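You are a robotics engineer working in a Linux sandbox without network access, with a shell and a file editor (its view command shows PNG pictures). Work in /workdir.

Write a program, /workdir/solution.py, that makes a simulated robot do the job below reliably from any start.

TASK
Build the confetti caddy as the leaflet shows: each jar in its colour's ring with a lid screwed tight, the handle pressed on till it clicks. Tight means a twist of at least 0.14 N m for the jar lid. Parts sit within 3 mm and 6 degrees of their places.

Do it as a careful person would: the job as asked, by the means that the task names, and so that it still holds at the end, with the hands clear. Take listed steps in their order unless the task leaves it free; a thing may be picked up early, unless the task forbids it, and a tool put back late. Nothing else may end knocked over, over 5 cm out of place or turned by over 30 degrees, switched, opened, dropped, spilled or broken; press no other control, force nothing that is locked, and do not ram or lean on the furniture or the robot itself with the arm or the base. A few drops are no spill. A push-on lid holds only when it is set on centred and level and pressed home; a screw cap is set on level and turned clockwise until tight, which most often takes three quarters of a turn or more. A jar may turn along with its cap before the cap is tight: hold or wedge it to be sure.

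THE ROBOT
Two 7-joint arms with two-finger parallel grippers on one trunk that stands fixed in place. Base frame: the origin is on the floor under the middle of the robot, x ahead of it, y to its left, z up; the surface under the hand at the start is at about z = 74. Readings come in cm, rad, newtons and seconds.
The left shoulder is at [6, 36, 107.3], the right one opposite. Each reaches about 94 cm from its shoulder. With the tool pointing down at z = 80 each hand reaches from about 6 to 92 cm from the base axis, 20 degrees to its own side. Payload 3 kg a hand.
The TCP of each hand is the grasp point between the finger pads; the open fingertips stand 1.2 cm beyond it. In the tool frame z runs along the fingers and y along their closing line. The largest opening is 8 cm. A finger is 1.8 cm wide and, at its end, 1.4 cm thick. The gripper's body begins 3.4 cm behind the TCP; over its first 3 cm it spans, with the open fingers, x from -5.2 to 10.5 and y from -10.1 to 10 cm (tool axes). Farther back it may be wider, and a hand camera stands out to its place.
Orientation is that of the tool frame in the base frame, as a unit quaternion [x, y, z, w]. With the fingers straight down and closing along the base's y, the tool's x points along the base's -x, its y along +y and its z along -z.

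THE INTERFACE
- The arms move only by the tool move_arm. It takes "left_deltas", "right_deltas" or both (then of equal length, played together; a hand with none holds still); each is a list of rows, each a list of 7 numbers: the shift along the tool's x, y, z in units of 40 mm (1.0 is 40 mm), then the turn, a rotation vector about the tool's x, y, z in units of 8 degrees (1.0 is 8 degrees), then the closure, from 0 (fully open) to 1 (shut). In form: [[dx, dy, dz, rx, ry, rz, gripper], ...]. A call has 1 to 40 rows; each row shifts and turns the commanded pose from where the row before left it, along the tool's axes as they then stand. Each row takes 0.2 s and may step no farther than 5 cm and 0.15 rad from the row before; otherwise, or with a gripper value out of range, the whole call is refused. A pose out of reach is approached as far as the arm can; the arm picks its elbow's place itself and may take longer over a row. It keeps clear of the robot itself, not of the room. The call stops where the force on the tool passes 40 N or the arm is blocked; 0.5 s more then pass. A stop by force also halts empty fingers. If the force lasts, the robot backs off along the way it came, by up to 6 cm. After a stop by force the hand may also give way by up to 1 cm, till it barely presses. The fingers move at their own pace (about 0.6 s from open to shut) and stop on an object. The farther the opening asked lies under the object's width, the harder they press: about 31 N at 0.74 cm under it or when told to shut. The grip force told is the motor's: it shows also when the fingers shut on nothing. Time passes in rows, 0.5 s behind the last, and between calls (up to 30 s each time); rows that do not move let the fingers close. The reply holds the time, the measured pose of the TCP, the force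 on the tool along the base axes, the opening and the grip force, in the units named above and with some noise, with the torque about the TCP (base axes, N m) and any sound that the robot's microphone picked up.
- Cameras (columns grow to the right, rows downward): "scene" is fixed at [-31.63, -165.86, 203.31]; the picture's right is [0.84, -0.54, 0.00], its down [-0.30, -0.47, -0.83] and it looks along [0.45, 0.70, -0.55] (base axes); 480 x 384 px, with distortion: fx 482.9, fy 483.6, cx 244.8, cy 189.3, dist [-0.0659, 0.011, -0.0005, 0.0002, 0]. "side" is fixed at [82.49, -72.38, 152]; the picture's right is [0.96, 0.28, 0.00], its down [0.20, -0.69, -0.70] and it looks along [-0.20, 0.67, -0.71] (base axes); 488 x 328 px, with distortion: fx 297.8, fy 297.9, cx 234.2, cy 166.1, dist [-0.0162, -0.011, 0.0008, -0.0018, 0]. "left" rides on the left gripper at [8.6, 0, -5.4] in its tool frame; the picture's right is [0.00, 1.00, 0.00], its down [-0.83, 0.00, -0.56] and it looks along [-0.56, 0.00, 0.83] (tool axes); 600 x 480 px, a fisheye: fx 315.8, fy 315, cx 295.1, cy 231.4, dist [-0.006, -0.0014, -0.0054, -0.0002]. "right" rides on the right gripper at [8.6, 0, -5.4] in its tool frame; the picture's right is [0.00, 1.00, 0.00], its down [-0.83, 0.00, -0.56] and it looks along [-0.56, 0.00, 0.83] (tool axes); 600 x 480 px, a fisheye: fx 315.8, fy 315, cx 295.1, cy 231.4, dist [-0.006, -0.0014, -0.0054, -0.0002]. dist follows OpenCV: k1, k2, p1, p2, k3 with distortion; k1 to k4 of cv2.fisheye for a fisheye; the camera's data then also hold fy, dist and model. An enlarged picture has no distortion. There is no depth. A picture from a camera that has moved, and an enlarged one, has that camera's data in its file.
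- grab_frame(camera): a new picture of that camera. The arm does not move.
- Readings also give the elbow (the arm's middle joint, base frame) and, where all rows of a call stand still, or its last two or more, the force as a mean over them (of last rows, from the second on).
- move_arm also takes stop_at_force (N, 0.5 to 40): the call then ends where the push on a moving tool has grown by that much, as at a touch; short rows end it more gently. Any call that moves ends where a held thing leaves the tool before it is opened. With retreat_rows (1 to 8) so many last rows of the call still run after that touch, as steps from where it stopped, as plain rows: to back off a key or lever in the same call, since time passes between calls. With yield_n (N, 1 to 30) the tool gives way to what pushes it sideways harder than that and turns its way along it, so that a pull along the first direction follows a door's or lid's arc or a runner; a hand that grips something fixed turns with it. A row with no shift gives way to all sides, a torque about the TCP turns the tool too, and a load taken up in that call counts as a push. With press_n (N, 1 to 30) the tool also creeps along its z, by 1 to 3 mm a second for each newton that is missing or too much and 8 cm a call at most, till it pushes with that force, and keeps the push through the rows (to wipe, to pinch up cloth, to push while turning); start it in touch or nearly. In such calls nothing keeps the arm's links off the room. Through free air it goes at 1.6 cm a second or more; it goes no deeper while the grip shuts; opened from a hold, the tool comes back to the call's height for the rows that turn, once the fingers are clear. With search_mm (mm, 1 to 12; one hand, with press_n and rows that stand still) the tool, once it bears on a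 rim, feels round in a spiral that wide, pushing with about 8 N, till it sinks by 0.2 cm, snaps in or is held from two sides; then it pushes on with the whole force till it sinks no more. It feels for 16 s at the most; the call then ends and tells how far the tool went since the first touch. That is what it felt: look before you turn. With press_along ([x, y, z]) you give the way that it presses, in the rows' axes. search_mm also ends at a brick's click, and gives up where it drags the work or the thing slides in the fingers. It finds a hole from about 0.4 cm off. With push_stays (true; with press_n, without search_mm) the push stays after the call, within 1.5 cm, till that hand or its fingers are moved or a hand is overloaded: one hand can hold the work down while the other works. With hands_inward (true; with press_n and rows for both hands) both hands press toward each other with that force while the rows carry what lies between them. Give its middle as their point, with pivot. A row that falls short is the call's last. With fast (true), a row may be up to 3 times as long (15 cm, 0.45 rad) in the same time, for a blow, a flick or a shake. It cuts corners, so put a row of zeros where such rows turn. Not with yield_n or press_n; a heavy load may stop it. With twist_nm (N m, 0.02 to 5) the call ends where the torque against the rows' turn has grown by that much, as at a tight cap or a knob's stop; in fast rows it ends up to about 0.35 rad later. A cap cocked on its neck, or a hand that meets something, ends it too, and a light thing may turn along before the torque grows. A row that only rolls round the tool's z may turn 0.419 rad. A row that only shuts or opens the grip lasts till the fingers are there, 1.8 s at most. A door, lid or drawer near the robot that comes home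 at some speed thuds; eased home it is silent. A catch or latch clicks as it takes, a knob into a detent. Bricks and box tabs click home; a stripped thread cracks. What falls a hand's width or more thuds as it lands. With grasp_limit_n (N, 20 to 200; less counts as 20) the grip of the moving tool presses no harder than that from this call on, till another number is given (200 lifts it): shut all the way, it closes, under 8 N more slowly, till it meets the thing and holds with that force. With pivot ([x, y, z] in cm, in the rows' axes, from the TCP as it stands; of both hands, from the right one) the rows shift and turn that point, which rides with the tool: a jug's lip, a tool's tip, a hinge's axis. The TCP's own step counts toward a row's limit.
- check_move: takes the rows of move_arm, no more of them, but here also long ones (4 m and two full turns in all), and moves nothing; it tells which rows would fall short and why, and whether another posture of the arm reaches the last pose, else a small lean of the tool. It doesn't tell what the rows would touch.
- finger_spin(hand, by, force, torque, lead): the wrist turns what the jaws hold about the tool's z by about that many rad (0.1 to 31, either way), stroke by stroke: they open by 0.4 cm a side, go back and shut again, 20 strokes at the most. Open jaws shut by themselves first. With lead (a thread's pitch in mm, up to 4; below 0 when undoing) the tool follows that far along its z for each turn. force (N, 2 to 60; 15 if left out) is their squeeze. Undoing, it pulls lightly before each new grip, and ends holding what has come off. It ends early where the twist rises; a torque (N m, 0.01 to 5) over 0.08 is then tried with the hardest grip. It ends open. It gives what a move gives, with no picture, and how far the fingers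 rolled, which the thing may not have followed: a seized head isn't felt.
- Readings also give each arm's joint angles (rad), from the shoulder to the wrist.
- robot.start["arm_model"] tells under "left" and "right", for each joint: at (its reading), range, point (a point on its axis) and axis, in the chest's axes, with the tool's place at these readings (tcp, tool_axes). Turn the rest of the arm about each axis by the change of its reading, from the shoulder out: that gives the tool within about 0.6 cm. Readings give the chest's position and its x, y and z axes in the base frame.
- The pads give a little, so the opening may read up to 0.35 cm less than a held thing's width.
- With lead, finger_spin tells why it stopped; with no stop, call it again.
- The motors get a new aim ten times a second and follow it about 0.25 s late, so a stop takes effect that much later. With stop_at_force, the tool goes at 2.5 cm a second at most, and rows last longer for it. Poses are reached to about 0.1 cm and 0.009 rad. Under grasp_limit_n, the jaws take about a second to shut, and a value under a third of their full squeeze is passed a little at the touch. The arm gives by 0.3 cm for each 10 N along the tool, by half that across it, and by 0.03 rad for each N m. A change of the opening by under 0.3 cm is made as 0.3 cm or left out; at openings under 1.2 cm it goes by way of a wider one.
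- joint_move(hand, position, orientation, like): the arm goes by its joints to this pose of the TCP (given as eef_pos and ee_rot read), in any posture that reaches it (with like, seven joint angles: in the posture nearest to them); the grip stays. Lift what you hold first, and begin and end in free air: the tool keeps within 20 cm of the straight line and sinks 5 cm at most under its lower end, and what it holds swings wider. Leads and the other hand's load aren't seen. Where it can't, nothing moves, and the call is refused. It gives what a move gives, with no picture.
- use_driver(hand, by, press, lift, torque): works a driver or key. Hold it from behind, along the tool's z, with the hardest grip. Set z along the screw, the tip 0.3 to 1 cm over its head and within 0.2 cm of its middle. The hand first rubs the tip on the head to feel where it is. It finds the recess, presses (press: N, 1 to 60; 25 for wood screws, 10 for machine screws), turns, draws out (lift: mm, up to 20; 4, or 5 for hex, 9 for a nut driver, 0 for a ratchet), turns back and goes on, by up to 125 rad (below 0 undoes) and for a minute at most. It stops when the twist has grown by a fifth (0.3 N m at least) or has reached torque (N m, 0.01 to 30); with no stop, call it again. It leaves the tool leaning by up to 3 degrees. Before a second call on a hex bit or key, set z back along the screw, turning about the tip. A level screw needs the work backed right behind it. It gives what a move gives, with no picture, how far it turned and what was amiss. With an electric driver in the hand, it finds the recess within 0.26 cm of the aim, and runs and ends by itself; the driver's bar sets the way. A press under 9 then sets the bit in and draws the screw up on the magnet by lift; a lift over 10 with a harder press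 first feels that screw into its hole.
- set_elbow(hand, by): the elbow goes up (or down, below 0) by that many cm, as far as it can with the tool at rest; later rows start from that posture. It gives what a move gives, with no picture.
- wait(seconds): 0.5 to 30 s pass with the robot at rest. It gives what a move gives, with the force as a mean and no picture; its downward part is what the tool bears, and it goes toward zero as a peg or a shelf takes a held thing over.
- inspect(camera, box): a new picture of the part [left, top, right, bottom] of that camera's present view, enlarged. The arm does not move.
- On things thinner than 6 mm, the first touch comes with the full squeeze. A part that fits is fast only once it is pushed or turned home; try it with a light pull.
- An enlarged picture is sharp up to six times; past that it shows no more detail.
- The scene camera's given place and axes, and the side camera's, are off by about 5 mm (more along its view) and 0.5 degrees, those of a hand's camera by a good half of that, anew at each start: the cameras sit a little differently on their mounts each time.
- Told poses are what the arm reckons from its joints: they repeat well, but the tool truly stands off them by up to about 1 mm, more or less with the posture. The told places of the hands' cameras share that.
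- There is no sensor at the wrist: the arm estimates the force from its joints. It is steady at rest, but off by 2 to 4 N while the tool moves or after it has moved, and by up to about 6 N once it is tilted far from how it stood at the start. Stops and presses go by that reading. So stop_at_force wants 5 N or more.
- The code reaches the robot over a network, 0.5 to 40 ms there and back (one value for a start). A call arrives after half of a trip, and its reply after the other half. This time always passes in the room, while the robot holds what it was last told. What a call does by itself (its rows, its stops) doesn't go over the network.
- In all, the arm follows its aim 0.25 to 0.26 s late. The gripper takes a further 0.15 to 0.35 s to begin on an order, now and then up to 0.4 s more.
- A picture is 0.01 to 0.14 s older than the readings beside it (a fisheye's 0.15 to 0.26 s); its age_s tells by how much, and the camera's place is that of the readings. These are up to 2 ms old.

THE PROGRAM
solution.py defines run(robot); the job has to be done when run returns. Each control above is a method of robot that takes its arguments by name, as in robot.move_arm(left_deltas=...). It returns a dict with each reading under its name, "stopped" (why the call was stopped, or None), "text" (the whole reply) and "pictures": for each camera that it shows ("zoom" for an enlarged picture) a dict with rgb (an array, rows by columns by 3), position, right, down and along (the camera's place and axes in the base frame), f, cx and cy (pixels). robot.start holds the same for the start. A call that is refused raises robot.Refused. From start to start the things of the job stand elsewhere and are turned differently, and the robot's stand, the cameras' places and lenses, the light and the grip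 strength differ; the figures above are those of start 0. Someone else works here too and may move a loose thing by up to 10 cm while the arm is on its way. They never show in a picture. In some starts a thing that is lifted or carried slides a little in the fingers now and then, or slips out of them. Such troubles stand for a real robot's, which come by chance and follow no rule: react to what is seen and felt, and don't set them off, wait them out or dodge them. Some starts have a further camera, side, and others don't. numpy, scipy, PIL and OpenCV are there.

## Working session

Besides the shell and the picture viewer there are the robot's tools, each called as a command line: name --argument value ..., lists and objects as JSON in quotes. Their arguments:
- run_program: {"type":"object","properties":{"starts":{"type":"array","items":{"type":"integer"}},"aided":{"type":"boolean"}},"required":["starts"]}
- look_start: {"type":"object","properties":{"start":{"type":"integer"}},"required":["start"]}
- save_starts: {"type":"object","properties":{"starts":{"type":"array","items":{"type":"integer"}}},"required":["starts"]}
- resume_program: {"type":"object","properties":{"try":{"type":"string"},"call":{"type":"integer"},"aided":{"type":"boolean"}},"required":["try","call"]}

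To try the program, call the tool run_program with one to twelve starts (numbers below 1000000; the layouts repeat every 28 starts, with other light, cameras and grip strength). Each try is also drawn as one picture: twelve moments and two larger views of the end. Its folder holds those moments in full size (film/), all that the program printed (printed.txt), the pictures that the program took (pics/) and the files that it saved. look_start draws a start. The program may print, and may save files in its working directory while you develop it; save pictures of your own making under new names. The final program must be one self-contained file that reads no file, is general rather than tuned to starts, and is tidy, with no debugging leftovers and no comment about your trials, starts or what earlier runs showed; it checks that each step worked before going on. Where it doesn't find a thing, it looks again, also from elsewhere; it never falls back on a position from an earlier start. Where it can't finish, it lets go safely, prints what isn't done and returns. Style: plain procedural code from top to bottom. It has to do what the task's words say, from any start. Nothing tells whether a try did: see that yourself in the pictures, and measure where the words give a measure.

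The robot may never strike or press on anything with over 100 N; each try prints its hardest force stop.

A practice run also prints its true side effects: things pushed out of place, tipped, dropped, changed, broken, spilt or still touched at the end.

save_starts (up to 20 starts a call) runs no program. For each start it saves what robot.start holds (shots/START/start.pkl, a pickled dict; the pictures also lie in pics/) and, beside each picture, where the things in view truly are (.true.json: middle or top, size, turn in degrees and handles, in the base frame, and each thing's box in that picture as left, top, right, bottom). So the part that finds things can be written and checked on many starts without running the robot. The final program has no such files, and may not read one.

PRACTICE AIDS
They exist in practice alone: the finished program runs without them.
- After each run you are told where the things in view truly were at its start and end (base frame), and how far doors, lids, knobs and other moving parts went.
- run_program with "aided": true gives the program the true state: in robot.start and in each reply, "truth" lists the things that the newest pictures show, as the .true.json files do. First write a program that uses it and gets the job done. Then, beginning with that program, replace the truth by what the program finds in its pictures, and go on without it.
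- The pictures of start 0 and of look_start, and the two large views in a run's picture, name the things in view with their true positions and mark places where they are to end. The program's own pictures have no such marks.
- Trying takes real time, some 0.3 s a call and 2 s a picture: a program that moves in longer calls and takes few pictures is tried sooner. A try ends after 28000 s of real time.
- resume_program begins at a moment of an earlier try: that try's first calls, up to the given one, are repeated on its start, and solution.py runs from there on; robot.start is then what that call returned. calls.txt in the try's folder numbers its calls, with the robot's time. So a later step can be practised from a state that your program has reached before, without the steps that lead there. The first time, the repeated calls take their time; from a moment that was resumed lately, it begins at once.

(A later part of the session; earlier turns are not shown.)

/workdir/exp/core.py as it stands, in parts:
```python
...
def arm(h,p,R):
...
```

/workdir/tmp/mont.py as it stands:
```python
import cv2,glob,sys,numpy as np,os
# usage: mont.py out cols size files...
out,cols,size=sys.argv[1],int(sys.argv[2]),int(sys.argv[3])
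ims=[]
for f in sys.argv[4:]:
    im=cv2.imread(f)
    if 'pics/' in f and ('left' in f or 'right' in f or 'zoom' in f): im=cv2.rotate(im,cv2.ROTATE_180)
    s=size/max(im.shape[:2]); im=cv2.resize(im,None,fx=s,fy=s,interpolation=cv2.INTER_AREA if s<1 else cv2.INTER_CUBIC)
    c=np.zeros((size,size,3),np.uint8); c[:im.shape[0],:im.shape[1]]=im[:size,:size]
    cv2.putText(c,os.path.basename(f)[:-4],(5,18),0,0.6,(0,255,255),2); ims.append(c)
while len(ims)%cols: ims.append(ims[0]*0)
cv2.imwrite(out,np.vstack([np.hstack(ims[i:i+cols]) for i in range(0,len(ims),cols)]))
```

run_program --starts '[1,2,3,10,11,12,20,22,24,25,26,27]' --aided true

```text
start 1: the program ran to its end; ended at 25 s after 30 calls; force stops 0; side effects: none; picture: runs/017_start1/film.png
truly, at the start (base frame, cm): wooden pillar middle [60.9, 33.8, 77.5], turned -90.0 degrees; wooden pillar middle [60.9, 28.6, 77.5], turned -90.0 degrees; wooden pillar middle [60.9, 23.4, 77.5], turned -90.0 degrees; wooden pillar middle [59.9, 8.2, 77.2], turned -56.0 degrees; well plate middle [74.4, 25.0, 77.4], turned -90.0 degrees; white confetti jar middle [77.6, -33.7, 79.2], turned 0.0 degrees; gold confetti jar middle [52.9, -24.3, 79.2], turned -6.0 degrees; silver confetti jar middle [75.5, -25.9, 79.2], turned -168.0 degrees; pink confetti jar middle [69.8, -30.8, 79.2], turned -94.0 degrees; blue confetti jar middle [87.7, -21.8, 77.2], turned 119.0 degrees; green confetti jar middle [68.1, -36.1, 79.2], turned -9.0 degrees; confetti scoop middle [53.6, 27.5, 80.0], turned -90.0 degrees; picker pen middle [53.6, 33.5, 80.4], turned -90.0 degrees; jar lid middle [47.9, -36.7, 75.2], turned 48.0 degrees; jar lid middle [53.6, -33.7, 75.5], turned 90.0 degrees; jar lid middle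 [53.6, -41.9, 75.5], turned 90.0 degrees
truly, at the end (base frame, cm): wooden pillar middle [60.9, 33.8, 77.5], turned -90.0 degrees; wooden pillar middle [60.9, 28.6, 77.5], turned -90.0 degrees; wooden pillar middle [60.9, 23.4, 77.5], turned -90.0 degrees; wooden pillar middle [59.9, 8.2, 77.2], turned -56.0 degrees; well plate middle [74.4, 25.0, 77.4], turned -90.0 degrees; white confetti jar middle [77.6, -33.7, 79.2], turned 0.0 degrees; gold confetti jar middle [52.9, -24.3, 79.2], turned -6.0 degrees; silver confetti jar middle [75.5, -25.9, 79.2], turned -168.0 degrees; pink confetti jar middle [69.8, -30.8, 79.2], turned -94.0 degrees; blue confetti jar middle [87.7, -21.8, 77.2], turned 119.0 degrees; green confetti jar middle [68.1, -36.1, 79.2], turned -9.0 degrees; confetti scoop middle [53.6, 27.5, 80.0], turned -90.0 degrees; picker pen middle [53.6, 33.5, 80.4], turned -90.0 degrees; jar lid middle [47.9, -36.7, 75.2], turned 48.0 degrees; jar lid middle [53.6, -33.7, 75.5], turned 90.0 degrees; jar lid middle [53.6, -41.9, 75.5], turned 90.0 degrees
left [68.85 -2.33 99.01] [0.229, 0.604, 0.405, 1.51, -0.311, 0.915, -0.852] [62.33  0.89 -1.01]
left [53.9   1.19 94.03] [0.51, 0.206, 0.082, 2.334, -0.442, 0.185, 0.654] [43.04  0.18  0.61]
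left [66.28 -7.41 98.92] [0.607, 0.705, 0.024, 1.241, -0.016, 1.197, 1.503] [66.65  1.2   1.49]
right [69.02 -6.35 99.18] [0.229, 0.445, 0.239, 1.724, -0.141, 0.806, -1.042] [58.24  0.8  -1.13]
right [53.82 -9.77 94.09] [0.442, 0.094, 0.04, 2.51, -0.168, 0.105, 0.298] [37.96  0.1   0.29]
right [66.29 -1.19 98.92] [0.576, 0.532, -0.065, 1.525, 0.037, 1.091, 1.375] [62.15  1.09  1.4 ]
real 35.1062798500061 sim 25.4

start 2: the program ran to its end; ended at 25 s after 30 calls; force stops 0; side effects: none; picture: runs/017_start2/film.png
truly, at the start (base frame, cm): wooden pillar middle [70.9, 38.8, 77.5], turned -90.0 degrees; wooden pillar middle [70.9, 33.6, 77.5], turned -90.0 degrees; wooden pillar middle [66.1, 26.4, 75.6], turned -81.0 degrees; wooden pillar middle [64.5, 16.0, 77.2], turned 31.0 degrees; well plate middle [84.4, 30.0, 77.4], turned -90.0 degrees; white confetti jar middle [56.8, -21.9, 78.4], turned -70.0 degrees; gold confetti jar middle [66.8, -14.2, 79.2], turned 172.0 degrees; silver confetti jar middle [86.8, -25.8, 79.2], turned 100.0 degrees; pink confetti jar middle [82.1, -39.0, 79.2], turned 81.0 degrees; blue confetti jar middle [81.4, -18.2, 79.2], turned -55.0 degrees; green confetti jar middle [78.5, -25.4, 79.2], turned 178.0 degrees; confetti scoop middle [63.6, 32.5, 80.0], turned -90.0 degrees; picker pen middle [63.6, 38.5, 80.4], turned -90.0 degrees; jar lid middle [58.0, -38.3, 75.2], turned -48.0 degrees; jar lid middle [63.6, -28.7, 75.5], turned 90.0 degrees; jar lid middle [63.6, -36.9, 75.5], turned 90.0 degrees
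truly, at the end (base frame, cm): wooden pillar middle [70.9, 38.8, 77.5], turned -90.0 degrees; wooden pillar middle [70.9, 33.6, 77.5], turned -90.0 degrees; wooden pillar middle [66.1, 26.4, 75.6], turned -81.0 degrees; wooden pillar middle [64.5, 16.0, 77.2], turned 31.0 degrees; well plate middle [84.4, 30.0, 77.4], turned -90.0 degrees; white confetti jar middle [56.8, -21.9, 78.4], turned -70.0 degrees; gold confetti jar middle [66.8, -14.2, 79.2], turned 172.0 degrees; silver confetti jar middle [86.8, -25.8, 79.2], turned 100.0 degrees; pink confetti jar middle [82.1, -39.0, 79.2], turned 81.0 degrees; blue confetti jar middle [81.4, -18.2, 79.2], turned -55.0 degrees; green confetti jar middle [78.5, -25.4, 79.2], turned 178.0 degrees; confetti scoop middle [63.6, 32.5, 80.0], turned -90.0 degrees; picker pen middle [63.6, 38.5, 80.4], turned -90.0 degrees; jar lid middle [58.0, -38.3, 75.2], turned -48.0 degrees; jar lid middle [63.6, -28.7, 75.5], turned 90.0 degrees; jar lid middle [63.6, -36.9, 75.5], turned 90.0 degrees
left [78.82  2.64 99.04] [0.222, 0.855, 0.347, 1.07, -0.293, 1.086, -1.023] [68.71  1.07 -1.14]
left [63.9   6.25 94.02] [0.356, 0.342, 0.108, 2.142, -0.176, 0.218, 0.262] [48.34  0.22  0.18]
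left [73.68 -1.01 98.92] [0.539, 0.848, -0.068, 0.997, 0.052, 1.299, 1.353] [69.41  1.3   1.37]
right [78.89 -1.29 98.98] [0.337, 0.873, 0.192, 1.011, -0.175, 1.098, -1.056] [69.31  1.09 -1.12]
right [63.94 -4.8  93.98] [0.565, 0.358, -0.072, 2.114, -0.009, 0.236, 0.164] [49.18  0.24  0.22]
right [72.78  1.79 99.  ] [0.654, 0.833, -0.241, 1.04, 0.19, 1.286, 1.307] [69.01  1.28  1.38]
real 34.23315644264221 sim 25.3

start 3: the program ran to its end; ended at 26 s after 30 calls; force stops 0; side effects: none; picture: runs/017_start3/film.png
truly, at the start (base frame, cm): wooden pillar middle [52.3, 40.0, 77.2], turned -171.0 degrees; wooden pillar middle [59.4, 38.7, 77.2], turned -18.0 degrees; wooden pillar middle [55.9, 38.4, 77.5], turned -90.0 degrees; wooden pillar middle [46.7, 26.8, 77.2], turned 70.0 degrees; well plate middle [69.4, 40.0, 77.4], turned -90.0 degrees; white confetti jar middle [72.6, -18.7, 79.2], turned 0.0 degrees; gold confetti jar middle [69.3, -5.7, 79.2], turned -170.0 degrees; silver confetti jar middle [72.6, -26.9, 79.2], turned 0.0 degrees; pink confetti jar middle [63.4, -21.2, 79.2], turned 151.0 degrees; blue confetti jar middle [81.6, -4.9, 77.9], turned 70.0 degrees; green confetti jar middle [57.1, -31.3, 79.2], turned 156.0 degrees; confetti scoop middle [48.6, 42.5, 80.0], turned -90.0 degrees; picker pen middle [48.6, 48.5, 80.4], turned -90.0 degrees; jar lid middle [44.5, -7.7, 75.5], turned 56.0 degrees; jar lid middle [48.6, -18.7, 75.5], turned 90.0 degrees; jar lid middle [49.2, -25.0, 75.5], turned -167.0 degrees
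truly, at the end (base frame, cm): wooden pillar middle [52.3, 40.0, 77.2], turned -171.0 degrees; wooden pillar middle [59.4, 38.7, 77.2], turned -18.0 degrees; wooden pillar middle [55.9, 38.4, 77.5], turned -90.0 degrees; wooden pillar middle [46.7, 26.8, 77.2], turned 70.0 degrees; well plate middle [69.4, 40.0, 77.4], turned -90.0 degrees; white confetti jar middle [72.6, -18.7, 79.2], turned 0.0 degrees; gold confetti jar middle [69.3, -5.7, 79.2], turned -170.0 degrees; silver confetti jar middle [72.6, -26.9, 79.2], turned 0.0 degrees; pink confetti jar middle [63.4, -21.2, 79.2], turned 151.0 degrees; blue confetti jar middle [81.6, -4.9, 77.9], turned 70.0 degrees; green confetti jar middle [57.1, -31.3, 79.2], turned 156.0 degrees; confetti scoop middle [48.6, 42.5, 80.0], turned -90.0 degrees; picker pen middle [48.6, 48.5, 80.4], turned -90.0 degrees; jar lid middle [44.5, -7.7, 75.5], turned 56.0 degrees; jar lid middle [48.6, -18.7, 75.5], turned 90.0 degrees; jar lid middle [49.2, -25.0, 75.5], turned -167.0 degrees
left [63.93 12.66 99.  ] [-0.003, 0.255, 0.4, 2.03, -0.133, 0.702, -1.101] [51.23  0.7  -1.2 ]
left [48.94 16.2  94.03] [0.084, -0.086, 0.393, 2.742, 0.209, 0.049, -0.073] [30.67  0.04  0.08]
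left [61.26  7.65 98.99] [0.049, 0.328, 0.463, 1.887, -0.182, 0.962, 1.47] [54.65  0.95  1.35]
right [63.94  8.66 99.  ] [0.532, 0.559, 0.162, 1.538, -0.162, 0.888, -0.817] [61.93  0.88 -0.88]
right [48.88  5.26 94.01] [0.941, 0.215, -0.199, 2.313, -0.438, 0.216, 0.82] [44.03  0.24  0.91]
right [61.39 13.78 98.93] [0.883, 0.724, -0.222, 1.223, 0.154, 1.211, 1.529] [66.88  1.21  1.6 ]
real 35.46594023704529 sim 25.9

start 10: the program ran to its end; ended at 26 s after 30 calls; force stops 0; side effects: none; picture: runs/017_start10/film.png
truly, at the start (base frame, cm): wooden pillar middle [50.9, 38.8, 77.5], turned -90.0 degrees; wooden pillar middle [54.7, 27.5, 77.2], turned -113.0 degrees; wooden pillar middle [48.2, 27.0, 77.2], turned -132.0 degrees; wooden pillar middle [41.1, 45.7, 76.4], turned -79.0 degrees; well plate middle [64.4, 30.0, 77.4], turned -90.0 degrees; white confetti jar middle [66.1, -23.2, 79.2], turned 86.0 degrees; gold confetti jar middle [46.8, -17.8, 79.2], turned -48.0 degrees; silver confetti jar middle [67.6, -36.9, 79.2], turned 0.0 degrees; pink confetti jar middle [55.1, -30.7, 79.2], turned -14.0 degrees; blue confetti jar middle [76.2, -21.4, 76.5], turned -89.0 degrees; green confetti jar middle [66.1, -31.3, 79.2], turned 88.0 degrees; confetti scoop middle [43.6, 32.5, 80.0], turned -90.0 degrees; picker pen middle [43.6, 38.5, 80.4], turned -90.0 degrees; jar lid middle [38.2, -22.0, 75.3], turned -5.0 degrees; jar lid middle [53.7, -38.9, 75.5], turned 108.0 degrees; jar lid middle [43.6, -36.9, 75.5], turned 90.0 degrees
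truly, at the end (base frame, cm): wooden pillar middle [50.9, 38.8, 77.5], turned -90.0 degrees; wooden pillar middle [54.7, 27.5, 77.2], turned -113.0 degrees; wooden pillar middle [48.2, 27.0, 77.2], turned -132.0 degrees; wooden pillar middle [41.1, 45.7, 76.4], turned -79.0 degrees; well plate middle [64.4, 30.0, 77.4], turned -90.0 degrees; white confetti jar middle [66.1, -23.2, 79.2], turned 86.0 degrees; gold confetti jar middle [46.8, -17.8, 79.2], turned -48.0 degrees; silver confetti jar middle [67.6, -36.9, 79.2], turned 0.0 degrees; pink confetti jar middle [55.1, -30.7, 79.2], turned -14.0 degrees; blue confetti jar middle [76.2, -21.4, 76.5], turned -89.0 degrees; green confetti jar middle [66.1, -31.3, 79.2], turned 88.0 degrees; confetti scoop middle [43.6, 32.5, 80.0], turned -90.0 degrees; picker pen middle [43.6, 38.5, 80.4], turned -90.0 degrees; jar lid middle [38.2, -22.0, 75.3], turned -5.0 degrees; jar lid middle [53.7, -38.9, 75.5], turned 108.0 degrees; jar lid middle [43.6, -36.9, 75.5], turned 90.0 degrees
left [58.9   2.64 99.02] [0.223, 0.255, 0.356, 2.021, -0.164, 0.716, -0.899] [51.46  0.71 -0.98]
left [43.86  6.17 94.03] [0.253, -0.059, 0.342, 2.684, -0.574, 0.089, 0.815] [32.88  0.1   0.87]
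left [56.36 -2.36 98.9 ] [0.4, 0.347, 0.276, 1.833, -0.113, 0.977, 1.599] [55.92  0.97  1.53]
right [58.98 -1.22 98.95] [0.461, 0.265, 0.131, 1.99, -0.089, 0.721, -0.927] [52.27  0.72 -0.96]
right [43.79 -4.82 93.99] [0.559, -0.033, 0.052, 2.646, -0.665, 0.12, 0.911] [33.83  0.12  0.91]
right [56.33  3.8  98.97] [0.639, 0.361, 0.033, 1.792, -0.012, 0.993, 1.55] [56.85  0.99  1.54]
real 35.87451481819153 sim 26.0

start 11: the program ran to its end; ended at 26 s after 30 calls; force stops 0; side effects: none; picture: runs/017_start11/film.png
truly, at the start (base frame, cm): wooden pillar middle [55.9, 33.8, 77.5], turned -90.0 degrees; wooden pillar middle [59.1, 25.4, 77.2], turned -119.0 degrees; wooden pillar middle [52.1, 25.8, 76.2], turned -97.0 degrees; wooden pillar middle [48.1, -6.6, 77.2], turned 81.0 degrees; well plate middle [69.4, 25.0, 77.4], turned -90.0 degrees; white confetti jar middle [74.3, -34.3, 79.2], turned -33.0 degrees; gold confetti jar middle [62.7, -25.2, 79.2], turned 157.0 degrees; silver confetti jar middle [41.8, -36.3, 78.4], turned -114.0 degrees; pink confetti jar middle [63.0, -46.4, 79.2], turned 112.0 degrees; blue confetti jar middle [70.6, -20.9, 79.2], turned -114.0 degrees; green confetti jar middle [66.5, -34.8, 79.2], turned -131.0 degrees; confetti scoop middle [48.6, 27.5, 80.0], turned -90.0 degrees; picker pen middle [48.6, 33.5, 80.4], turned -90.0 degrees; jar lid middle [50.9, -25.5, 75.5], turned -15.0 degrees; jar lid middle [48.6, -33.7, 75.5], turned 90.0 degrees; jar lid middle [50.7, -41.2, 75.5], turned -59.0 degrees
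truly, at the end (base frame, cm): wooden pillar middle [55.9, 33.8, 77.5], turned -90.0 degrees; wooden pillar middle [59.1, 25.4, 77.2], turned -119.0 degrees; wooden pillar middle [52.1, 25.8, 76.2], turned -97.0 degrees; wooden pillar middle [48.1, -6.6, 77.2], turned 81.0 degrees; well plate middle [69.4, 25.0, 77.4], turned -90.0 degrees; white confetti jar middle [74.3, -34.3, 79.2], turned -33.0 degrees; gold confetti jar middle [62.7, -25.2, 79.2], turned 157.0 degrees; silver confetti jar middle [41.8, -36.3, 78.4], turned -114.0 degrees; pink confetti jar middle [63.0, -46.4, 79.2], turned 112.0 degrees; blue confetti jar middle [70.6, -20.9, 79.2], turned -114.0 degrees; green confetti jar middle [66.5, -34.8, 79.2], turned -131.0 degrees; confetti scoop middle [48.6, 27.5, 80.0], turned -90.0 degrees; picker pen middle [48.6, 33.5, 80.4], turned -90.0 degrees; jar lid middle [50.9, -25.5, 75.5], turned -15.0 degrees; jar lid middle [48.6, -33.7, 75.5], turned 90.0 degrees; jar lid middle [50.7, -41.2, 75.5], turned -59.0 degrees
left [63.97 -2.33 98.85] [0.26, 0.469, 0.377, 1.717, -0.262, 0.834, -0.827] [58.38  0.82 -0.96]
left [48.84  1.11 93.99] [0.56, 0.117, 0.07, 2.454, -0.571, 0.164, 0.829] [39.57  0.16  0.81]
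left [61.3  -7.39 98.89] [0.62, 0.553, 0.058, 1.496, -0.035, 1.096, 1.559] [62.75  1.1   1.54]
right [64.05 -6.35 98.86] [0.248, 0.321, 0.241, 1.918, -0.127, 0.742, -1.014] [53.99  0.74 -1.09]
right [48.75 -9.71 93.99] [0.379, -0.005, 0.122, 2.642, -0.356, 0.073, 0.51] [33.95  0.08  0.51]
right [61.34 -1.18 99.05] [0.494, 0.393, 0.079, 1.744, -0.038, 1.005, 1.456] [57.91  1.01  1.43]
real 36.99650764465332 sim 25.8

start 12: the program ran to its end; ended at 26 s after 30 calls; force stops 0; side effects: none; picture: runs/017_start12/film.png
truly, at the start (base frame, cm): wooden pillar middle [60.9, 33.8, 77.5], turned -90.0 degrees; wooden pillar middle [60.9, 28.6, 77.5], turned -90.0 degrees; wooden pillar middle [58.5, 22.3, 77.2], turned 108.0 degrees; wooden pillar middle [84.8, -6.4, 74.8], turned -82.0 degrees; well plate middle [74.4, 25.0, 77.4], turned -90.0 degrees; white confetti jar middle [79.3, -33.1, 79.2], turned -141.0 degrees; gold confetti jar middle [54.6, -20.0, 79.2], turned 103.0 degrees; silver confetti jar middle [77.6, -41.9, 79.2], turned 0.0 degrees; pink confetti jar middle [68.4, -41.9, 79.2], turned -143.0 degrees; blue confetti jar middle [77.3, -21.4, 79.2], turned -1.0 degrees; green confetti jar middle [69.3, -31.8, 79.2], turned -142.0 degrees; confetti scoop middle [53.6, 27.5, 80.0], turned -90.0 degrees; picker pen middle [53.6, 33.5, 80.4], turned -90.0 degrees; jar lid middle [47.8, -36.7, 75.2], turned 134.0 degrees; jar lid middle [62.0, -34.8, 75.5], turned 88.0 degrees; jar lid middle [54.3, -40.0, 75.5], turned 24.0 degrees
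truly, at the end (base frame, cm): wooden pillar middle [60.9, 33.8, 77.5], turned -90.0 degrees; wooden pillar middle [60.9, 28.6, 77.5], turned -90.0 degrees; wooden pillar middle [58.5, 22.3, 77.2], turned 108.0 degrees; wooden pillar middle [84.8, -6.4, 74.8], turned -82.0 degrees; well plate middle [74.4, 25.0, 77.4], turned -90.0 degrees; white confetti jar middle [79.3, -33.1, 79.2], turned -141.0 degrees; gold confetti jar middle [54.6, -20.0, 79.2], turned 103.0 degrees; silver confetti jar middle [77.6, -41.9, 79.2], turned 0.0 degrees; pink confetti jar middle [68.4, -41.9, 79.2], turned -143.0 degrees; blue confetti jar middle [77.3, -21.4, 79.2], turned -1.0 degrees; green confetti jar middle [69.3, -31.8, 79.2], turned -142.0 degrees; confetti scoop middle [53.6, 27.5, 80.0], turned -90.0 degrees; picker pen middle [53.6, 33.5, 80.4], turned -90.0 degrees; jar lid middle [47.8, -36.7, 75.2], turned 134.0 degrees; jar lid middle [62.0, -34.8, 75.5], turned 88.0 degrees; jar lid middle [54.3, -40.0, 75.5], turned 24.0 degrees
left [68.87 -2.31 98.89] [0.265, 0.597, 0.36, 1.515, -0.284, 0.902, -0.864] [62.28  0.88 -1.  ]
left [53.93  1.09 94.07] [0.553, 0.206, 0.042, 2.334, -0.41, 0.183, 0.63] [43.12  0.18  0.61]
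left [66.34 -7.21 98.95] [0.628, 0.702, -0.01, 1.246, 0.014, 1.194, 1.491] [66.6   1.2   1.49]
right [69.04 -6.4  98.93] [0.237, 0.45, 0.23, 1.721, -0.14, 0.81, -1.045] [58.35  0.81 -1.13]
right [53.85 -9.74 94.  ] [0.459, 0.098, 0.021, 2.51, -0.183, 0.098, 0.309] [37.95  0.1   0.29]
right [66.27 -1.27 98.93] [0.586, 0.532, -0.079, 1.527, 0.042, 1.091, 1.377] [62.13  1.09  1.4 ]
real 33.79812049865723 sim 26.2

start 20: the program ran to its end; ended at 26 s after 30 calls; force stops 0; side effects: none; picture: runs/017_start20/film.png
truly, at the start (base frame, cm): wooden pillar middle [70.9, 48.8, 77.5], turned -90.0 degrees; wooden pillar middle [70.9, 43.6, 77.5], turned -90.0 degrees; wooden pillar middle [75.8, 36.9, 77.2], turned 168.0 degrees; wooden pillar middle [57.8, 46.7, 76.4], turned -62.0 degrees; well plate middle [84.4, 40.0, 77.4], turned -90.0 degrees; white confetti jar middle [89.6, -12.9, 79.2], turned 80.0 degrees; gold confetti jar middle [90.3, -4.2, 79.2], turned 68.0 degrees; silver confetti jar middle [90.4, -24.7, 79.2], turned 0.0 degrees; pink confetti jar middle [81.6, -31.5, 79.2], turned 28.0 degrees; blue confetti jar middle [70.9, -7.4, 79.2], turned -155.0 degrees; green confetti jar middle [80.8, -21.4, 79.2], turned 140.0 degrees; confetti scoop middle [63.6, 42.5, 80.0], turned -90.0 degrees; picker pen middle [63.6, 48.5, 80.4], turned -90.0 degrees; jar lid middle [78.5, -8.1, 75.5], turned 131.0 degrees; jar lid middle [63.6, -18.7, 75.5], turned 90.0 degrees; jar lid middle [66.0, -30.6, 75.5], turned -15.0 degrees
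truly, at the end (base frame, cm): wooden pillar middle [70.9, 48.8, 77.5], turned -90.0 degrees; wooden pillar middle [70.9, 43.6, 77.5], turned -90.0 degrees; wooden pillar middle [75.8, 36.9, 77.2], turned 168.0 degrees; wooden pillar middle [57.8, 46.7, 76.4], turned -62.0 degrees; well plate middle [84.4, 40.0, 77.4], turned -90.0 degrees; white confetti jar middle [89.6, -12.9, 79.2], turned 80.0 degrees; gold confetti jar middle [90.3, -4.2, 79.2], turned 68.0 degrees; silver confetti jar middle [90.4, -24.7, 79.2], turned 0.0 degrees; pink confetti jar middle [81.6, -31.5, 79.2], turned 28.0 degrees; blue confetti jar middle [70.9, -7.4, 79.2], turned -155.0 degrees; green confetti jar middle [80.8, -21.4, 79.2], turned 140.0 degrees; confetti scoop middle [63.6, 42.5, 80.0], turned -90.0 degrees; picker pen middle [63.6, 48.5, 80.4], turned -90.0 degrees; jar lid middle [78.5, -8.1, 75.5], turned 131.0 degrees; jar lid middle [63.6, -18.7, 75.5], turned 90.0 degrees; jar lid middle [66.0, -30.6, 75.5], turned -15.0 degrees
left [78.93 12.73 98.96] [0.098, 0.689, 0.284, 1.342, -0.197, 0.963, -1.166] [65.2   0.96 -1.28]
left [63.84 16.16 93.95] [0.183, 0.251, 0.15, 2.286, 0.08, 0.173, -0.098] [44.6   0.18 -0.21]
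left [76.34  7.48 99.05] [0.463, 0.782, -0.122, 1.112, 0.089, 1.253, 1.218] [68.22  1.25  1.26]
right [74.65  6.08 99.16] [0.271, 0.913, 0.506, 1.014, -0.459, 1.136, -0.836] [69.12  1.09 -1.  ]
right [63.92  5.26 94.01] [0.367, 0.506, 0.257, 1.873, -0.489, 0.38, 0.637] [54.68  0.34  0.46]
right [68.94  8.61 98.95] [0.541, 0.848, 0.133, 1.002, -0.108, 1.295, 1.527] [69.41  1.29  1.49]
real 34.95472431182861 sim 26.0

start 22: the program ran to its end; ended at 26 s after 30 calls; force stops 0; side effects: none; picture: runs/017_start22/film.png
truly, at the start (base frame, cm): wooden pillar middle [51.4, 28.7, 77.2], turned 117.0 degrees; wooden pillar middle [55.9, 33.6, 77.5], turned -90.0 degrees; wooden pillar middle [55.9, 28.4, 77.5], turned -90.0 degrees; wooden pillar middle [41.4, 42.2, 74.8], turned 77.0 degrees; well plate middle [69.4, 30.0, 77.4], turned -90.0 degrees; white confetti jar middle [74.2, -28.2, 79.2], turned 11.0 degrees; gold confetti jar middle [65.4, -17.2, 79.2], turned 145.0 degrees; silver confetti jar middle [72.6, -36.9, 79.2], turned 0.0 degrees; pink confetti jar middle [64.4, -36.9, 79.2], turned 0.0 degrees; blue confetti jar middle [76.3, -17.3, 79.2], turned -63.0 degrees; green confetti jar middle [66.8, -25.0, 79.2], turned -64.0 degrees; confetti scoop middle [48.6, 32.5, 80.0], turned -90.0 degrees; picker pen middle [48.6, 38.5, 80.4], turned -90.0 degrees; jar lid middle [42.1, -14.3, 74.7], turned 177.0 degrees; jar lid middle [51.8, -30.7, 75.5], turned 61.0 degrees; jar lid middle [48.6, -36.9, 75.5], turned 90.0 degrees
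truly, at the end (base frame, cm): wooden pillar middle [51.4, 28.7, 77.2], turned 117.0 degrees; wooden pillar middle [55.9, 33.6, 77.5], turned -90.0 degrees; wooden pillar middle [55.9, 28.4, 77.5], turned -90.0 degrees; wooden pillar middle [41.4, 42.2, 74.8], turned 77.0 degrees; well plate middle [69.4, 30.0, 77.4], turned -90.0 degrees; white confetti jar middle [74.2, -28.2, 79.2], turned 11.0 degrees; gold confetti jar middle [65.4, -17.2, 79.2], turned 145.0 degrees; silver confetti jar middle [72.6, -36.9, 79.2], turned 0.0 degrees; pink confetti jar middle [64.4, -36.9, 79.2], turned 0.0 degrees; blue confetti jar middle [76.3, -17.3, 79.2], turned -63.0 degrees; green confetti jar middle [66.8, -25.0, 79.2], turned -64.0 degrees; confetti scoop middle [48.6, 32.5, 80.0], turned -90.0 degrees; picker pen middle [48.6, 38.5, 80.4], turned -90.0 degrees; jar lid middle [42.1, -14.3, 74.7], turned 177.0 degrees; jar lid middle [51.8, -30.7, 75.5], turned 61.0 degrees; jar lid middle [48.6, -36.9, 75.5], turned 90.0 degrees
left [63.82  2.7  98.82] [0.168, 0.384, 0.391, 1.848, -0.227, 0.773, -0.899] [55.49  0.76 -1.03]
left [48.88  6.21 94.05] [0.365, 0.044, 0.185, 2.567, -0.463, 0.106, 0.642] [36.12  0.1   0.61]
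left [61.33 -2.38 98.99] [0.496, 0.461, 0.133, 1.644, -0.079, 1.047, 1.532] [59.92  1.04  1.49]
right [63.92 -1.33 99.  ] [0.295, 0.391, 0.274, 1.817, -0.182, 0.78, -0.909] [56.27  0.77 -1.  ]
right [48.89 -4.78 93.98] [0.532, 0.065, 0.042, 2.536, -0.483, 0.122, 0.696] [37.13  0.12  0.69]
right [61.31  3.83 99.03] [0.607, 0.48, 0.021, 1.606, -0.012, 1.058, 1.497] [60.68  1.06  1.49]
real 33.07807016372681 sim 26.0

start 24: the program ran to its end; ended at 26 s after 30 calls; force stops 0; side effects: none; picture: runs/017_start24/film.png
truly, at the start (base frame, cm): wooden pillar middle [55.9, 43.8, 77.5], turned -90.0 degrees; wooden pillar middle [59.1, 34.2, 77.2], turned -150.0 degrees; wooden pillar middle [51.1, 33.2, 75.6], turned -95.0 degrees; wooden pillar middle [52.6, 27.6, 77.2], turned -162.0 degrees; well plate middle [69.4, 35.0, 77.4], turned -90.0 degrees; white confetti jar middle [72.6, -23.7, 79.2], turned 0.0 degrees; gold confetti jar middle [68.1, -15.5, 79.2], turned 1.0 degrees; silver confetti jar middle [72.6, -31.9, 79.2], turned 0.0 degrees; pink confetti jar middle [67.0, -31.5, 79.2], turned -177.0 degrees; blue confetti jar middle [81.2, -15.1, 76.3], turned 89.0 degrees; green confetti jar middle [65.9, -25.5, 79.2], turned 107.0 degrees; confetti scoop middle [48.6, 37.5, 80.0], turned -90.0 degrees; picker pen middle [48.6, 43.5, 80.4], turned -90.0 degrees; jar lid middle [41.8, -25.9, 74.7], turned -59.0 degrees; jar lid middle [50.2, -24.6, 75.5], turned -59.0 degrees; jar lid middle [49.2, -34.6, 75.5], turned -1.0 degrees
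truly, at the end (base frame, cm): wooden pillar middle [55.9, 43.8, 77.5], turned -90.0 degrees; wooden pillar middle [59.1, 34.2, 77.2], turned -150.0 degrees; wooden pillar middle [51.1, 33.2, 75.6], turned -95.0 degrees; wooden pillar middle [52.6, 27.6, 77.2], turned -162.0 degrees; well plate middle [69.4, 35.0, 77.4], turned -90.0 degrees; white confetti jar middle [72.6, -23.7, 79.2], turned 0.0 degrees; gold confetti jar middle [68.1, -15.5, 79.2], turned 1.0 degrees; silver confetti jar middle [72.6, -31.9, 79.2], turned 0.0 degrees; pink confetti jar middle [67.0, -31.5, 79.2], turned -177.0 degrees; blue confetti jar middle [81.2, -15.1, 76.3], turned 89.0 degrees; green confetti jar middle [65.9, -25.5, 79.2], turned 107.0 degrees; confetti scoop middle [48.6, 37.5, 80.0], turned -90.0 degrees; picker pen middle [48.6, 43.5, 80.4], turned -90.0 degrees; jar lid middle [41.8, -25.9, 74.7], turned -59.0 degrees; jar lid middle [50.2, -24.6, 75.5], turned -59.0 degrees; jar lid middle [49.2, -34.6, 75.5], turned -1.0 degrees
left [63.83  7.51 98.84] [0.168, 0.309, 0.309, 1.944, -0.152, 0.74, -1.014] [53.34  0.73 -1.1 ]
left [48.86 11.23 94.02] [0.258, -0.024, 0.236, 2.676, -0.206, 0.051, 0.346] [32.98  0.05  0.36]
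left [61.36  2.69 98.93] [0.389, 0.379, 0.171, 1.773, -0.08, 1.002, 1.471] [57.26  1.    1.42]
right [64.05  3.67 98.97] [0.391, 0.473, 0.248, 1.686, -0.192, 0.831, -0.846] [59.05  0.82 -0.94]
right [48.85  0.18 94.11] [0.719, 0.131, -0.061, 2.428, -0.508, 0.176, 0.792] [40.45  0.18  0.81]
right [61.41  8.75 98.89] [0.757, 0.59, -0.101, 1.436, 0.066, 1.122, 1.52] [63.7   1.12  1.55]
real 32.51111316680908 sim 26.1

start 25: the program ran to its end; ended at 26 s after 30 calls; force stops 0; side effects: none; picture: runs/017_start25/film.png
truly, at the start (base frame, cm): wooden pillar middle [55.9, 38.8, 77.5], turned -90.0 degrees; wooden pillar middle [52.9, 27.2, 77.2], turned -89.0 degrees; wooden pillar middle [60.8, 30.6, 75.6], turned -91.0 degrees; wooden pillar middle [59.4, 22.2, 77.2], turned 116.0 degrees; well plate middle [69.4, 30.0, 77.4], turned -90.0 degrees; white confetti jar middle [72.2, -30.4, 79.2], turned -68.0 degrees; gold confetti jar middle [58.8, -21.9, 79.2], turned -30.0 degrees; silver confetti jar middle [72.4, -38.6, 79.2], turned -51.0 degrees; pink confetti jar middle [65.9, -40.9, 79.2], turned 11.0 degrees; blue confetti jar middle [74.6, -19.5, 79.2], turned 158.0 degrees; green confetti jar middle [64.4, -28.7, 79.2], turned 0.0 degrees; confetti scoop middle [48.6, 32.5, 80.0], turned -90.0 degrees; picker pen middle [48.6, 38.5, 80.4], turned -90.0 degrees; jar lid middle [42.8, -40.4, 75.2], turned -146.0 degrees; jar lid middle [48.6, -28.7, 75.5], turned 90.0 degrees; jar lid middle [48.6, -36.9, 75.5], turned 90.0 degrees
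truly, at the end (base frame, cm): wooden pillar middle [55.9, 38.8, 77.5], turned -90.0 degrees; wooden pillar middle [52.9, 27.2, 77.2], turned -89.0 degrees; wooden pillar middle [60.8, 30.6, 75.6], turned -91.0 degrees; wooden pillar middle [59.4, 22.2, 77.2], turned 116.0 degrees; well plate middle [69.4, 30.0, 77.4], turned -90.0 degrees; white confetti jar middle [72.2, -30.4, 79.2], turned -68.0 degrees; gold confetti jar middle [58.8, -21.9, 79.2], turned -30.0 degrees; silver confetti jar middle [72.4, -38.6, 79.2], turned -51.0 degrees; pink confetti jar middle [65.9, -40.9, 79.2], turned 11.0 degrees; blue confetti jar middle [74.6, -19.5, 79.2], turned 158.0 degrees; green confetti jar middle [64.4, -28.7, 79.2], turned 0.0 degrees; confetti scoop middle [48.6, 32.5, 80.0], turned -90.0 degrees; picker pen middle [48.6, 38.5, 80.4], turned -90.0 degrees; jar lid middle [42.8, -40.4, 75.2], turned -146.0 degrees; jar lid middle [48.6, -28.7, 75.5], turned 90.0 degrees; jar lid middle [48.6, -36.9, 75.5], turned 90.0 degrees
left [63.97  2.66 98.94] [0.18, 0.384, 0.377, 1.845, -0.218, 0.773, -0.909] [55.59  0.76 -1.04]
left [48.79  6.24 94.06] [0.379, 0.04, 0.173, 2.566, -0.476, 0.119, 0.663] [36.19  0.11  0.64]
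left [61.32 -2.46 98.95] [0.501, 0.457, 0.127, 1.649, -0.07, 1.038, 1.524] [59.86  1.04  1.48]
right [63.93 -1.28 98.97] [0.353, 0.387, 0.209, 1.813, -0.138, 0.784, -0.939] [56.37  0.78 -1.01]
right [48.87 -4.81 93.95] [0.611, 0.063, -0.037, 2.539, -0.482, 0.115, 0.695] [37.13  0.12  0.71]
right [61.34  3.84 98.92] [0.696, 0.485, -0.086, 1.602, 0.038, 1.059, 1.473] [60.76  1.06  1.5 ]
real 32.553481578826904 sim 25.8

start 26: the program ran to its end; ended at 26 s after 30 calls; force stops 0; side effects: none; picture: runs/017_start26/film.png
truly, at the start (base frame, cm): wooden pillar middle [60.9, 48.8, 77.5], turned -90.0 degrees; wooden pillar middle [65.2, 40.6, 77.2], turned -37.0 degrees; wooden pillar middle [56.2, 38.3, 75.6], turned 89.0 degrees; wooden pillar middle [48.0, 16.9, 76.4], turned -31.0 degrees; well plate middle [74.4, 40.0, 77.4], turned -90.0 degrees; white confetti jar middle [77.6, -18.7, 79.2], turned 0.0 degrees; gold confetti jar middle [52.9, -14.6, 79.2], turned -37.0 degrees; silver confetti jar middle [77.6, -26.9, 79.2], turned 0.0 degrees; pink confetti jar middle [68.0, -29.9, 79.2], turned 45.0 degrees; blue confetti jar middle [79.7, -4.7, 79.2], turned -18.0 degrees; green confetti jar middle [68.7, -16.5, 79.2], turned -5.0 degrees; confetti scoop middle [53.6, 42.5, 80.0], turned -90.0 degrees; picker pen middle [53.6, 48.5, 80.4], turned -90.0 degrees; jar lid middle [46.9, -10.1, 74.7], turned 174.0 degrees; jar lid middle [61.3, -14.5, 75.5], turned 30.0 degrees; jar lid middle [54.7, -23.3, 75.5], turned 174.0 degrees
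truly, at the end (base frame, cm): wooden pillar middle [60.9, 48.8, 77.5], turned -90.0 degrees; wooden pillar middle [65.2, 40.6, 77.2], turned -37.0 degrees; wooden pillar middle [56.2, 38.3, 75.6], turned 89.0 degrees; wooden pillar middle [48.0, 16.9, 76.4], turned -31.0 degrees; well plate middle [74.4, 40.0, 77.4], turned -90.0 degrees; white confetti jar middle [77.6, -18.7, 79.2], turned 0.0 degrees; gold confetti jar middle [52.9, -14.6, 79.2], turned -37.0 degrees; silver confetti jar middle [77.6, -26.9, 79.2], turned 0.0 degrees; pink confetti jar middle [68.0, -29.9, 79.2], turned 45.0 degrees; blue confetti jar middle [79.7, -4.7, 79.2], turned -18.0 degrees; green confetti jar middle [68.7, -16.5, 79.2], turned -5.0 degrees; confetti scoop middle [53.6, 42.5, 80.0], turned -90.0 degrees; picker pen middle [53.6, 48.5, 80.4], turned -90.0 degrees; jar lid middle [46.9, -10.1, 74.7], turned 174.0 degrees; jar lid middle [61.3, -14.5, 75.5], turned 30.0 degrees; jar lid middle [54.7, -23.3, 75.5], turned 174.0 degrees
left [68.92 12.68 99.06] [0.044, 0.384, 0.339, 1.834, -0.152, 0.775, -1.119] [55.9   0.77 -1.23]
left [53.92 16.32 93.97] [0.141, 0.033, 0.258, 2.604, 0.08, 0.065, -0.037] [35.13  0.07 -0.07]
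left [66.33  7.63 99.01] [0.356, 0.436, 0.098, 1.679, -0.045, 1.031, 1.344] [59.27  1.03  1.31]
right [68.78  8.64 98.8 ] [0.483, 0.703, 0.197, 1.307, -0.197, 0.979, -0.852] [65.69  0.97 -0.93]
right [53.85  5.23 94.  ] [0.841, 0.298, -0.145, 2.194, -0.298, 0.241, 0.642] [47.21  0.25  0.73]
right [65.55 13.22 98.96] [0.787, 0.869, -0.175, 0.967, 0.138, 1.321, 1.51] [69.72  1.32  1.56]
real 36.266226291656494 sim 26.2

start 27: the program ran to its end; ended at 26 s after 30 calls; force stops 0; side effects: none; picture: runs/017_start27/film.png
truly, at the start (base frame, cm): wooden pillar middle [65.9, 43.8, 77.5], turned -90.0 degrees; wooden pillar middle [70.8, 35.0, 77.2], turned 180.0 degrees; wooden pillar middle [60.8, 34.5, 75.6], turned -90.0 degrees; wooden pillar middle [52.8, 16.3, 76.4], turned -78.0 degrees; well plate middle [79.4, 35.0, 77.4], turned -90.0 degrees; white confetti jar middle [84.8, -17.8, 79.2], turned -99.0 degrees; gold confetti jar middle [66.1, -14.9, 79.2], turned -101.0 degrees; silver confetti jar middle [59.2, -17.9, 79.2], turned 60.0 degrees; pink confetti jar middle [75.2, -35.2, 79.2], turned -10.0 degrees; blue confetti jar middle [52.0, -29.4, 78.4], turned -144.0 degrees; green confetti jar middle [72.1, -28.8, 79.2], turned -36.0 degrees; confetti scoop middle [58.6, 37.5, 80.0], turned -90.0 degrees; picker pen middle [58.6, 43.5, 80.4], turned -90.0 degrees; jar lid middle [54.3, -11.6, 75.5], turned 147.0 degrees; jar lid middle [58.6, -23.7, 75.5], turned 90.0 degrees; jar lid middle [58.6, -31.9, 75.5], turned 90.0 degrees
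truly, at the end (base frame, cm): wooden pillar middle [65.9, 43.8, 77.5], turned -90.0 degrees; wooden pillar middle [70.8, 35.0, 77.2], turned 180.0 degrees; wooden pillar middle [60.8, 34.5, 75.6], turned -90.0 degrees; wooden pillar middle [52.8, 16.3, 76.4], turned -78.0 degrees; well plate middle [79.4, 35.0, 77.4], turned -90.0 degrees; white confetti jar middle [84.8, -17.8, 79.2], turned -99.0 degrees; gold confetti jar middle [66.1, -14.9, 79.2], turned -101.0 degrees; silver confetti jar middle [59.2, -17.9, 79.2], turned 60.0 degrees; pink confetti jar middle [75.2, -35.2, 79.2], turned -10.0 degrees; blue confetti jar middle [52.0, -29.4, 78.4], turned -144.0 degrees; green confetti jar middle [72.1, -28.8, 79.2], turned -36.0 degrees; confetti scoop middle [58.6, 37.5, 80.0], turned -90.0 degrees; picker pen middle [58.6, 43.5, 80.4], turned -90.0 degrees; jar lid middle [54.3, -11.6, 75.5], turned 147.0 degrees; jar lid middle [58.6, -23.7, 75.5], turned 90.0 degrees; jar lid middle [58.6, -31.9, 75.5], turned 90.0 degrees
left [73.92  7.65 99.04] [0.134, 0.59, 0.326, 1.515, -0.222, 0.901, -1.054] [62.28  0.88 -1.18]
left [58.9  11.24 93.98] [0.307, 0.187, 0.119, 2.384, -0.101, 0.133, 0.169] [41.68  0.13  0.1 ]
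left [71.25  2.54 98.93] [0.52, 0.67, -0.063, 1.3, 0.04, 1.178, 1.325] [65.8   1.18  1.35]
right [74.    3.54 98.99] [0.365, 0.771, 0.251, 1.196, -0.23, 1.023, -0.934] [67.21  1.01 -1.03]
right [58.92  0.28 94.09] [0.637, 0.318, -0.049, 2.169, -0.223, 0.227, 0.457] [47.75  0.23  0.5 ]
right [69.68  7.67 98.88] [0.677, 0.864, -0.138, 0.974, 0.115, 1.316, 1.426] [69.64  1.31  1.47]
real 33.97306728363037 sim 25.9
```

```bash
cd /workdir
ls runs/017_start10 runs/017_start10/pics; python3 tmp/mont.py tmp/m.png 3 600 $(ls runs/017_start10/pics/*_left.png runs/017_start10/pics/*_right.png | sed -n '2,5p;10,14p')
```

```text
runs/017_start10:
calls.txt
film
film.png
log.json
pics
printed.txt
solution.py

runs/017_start10/pics:
000_left.json
000_left.png
000_right.json
000_right.png
000_scene.json
000_scene.png
000_side.json
000_side.png
002_left.json
002_left.png
003_right.json
003_right.png
005_left.json
005_left.png
006_right.json
006_right.png
009_left.json
009_left.png
010_right.json
010_right.png
012_left.json
012_left.png
013_right.json
013_right.png
016_zoom.json
016_zoom.png
017_left.json
017_left.png
019_zoom.json
019_zoom.png
020_left.json
020_left.png
023_zoom.json
023_zoom.png
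024_left.json
024_left.png
026_zoom.json
026_zoom.png
027_right.json
027_right.png
030_zoom.json
030_zoom.png
031_right.json
031_right.png
033_zoom.json
033_zoom.png
034_right.json
034_right.png
```

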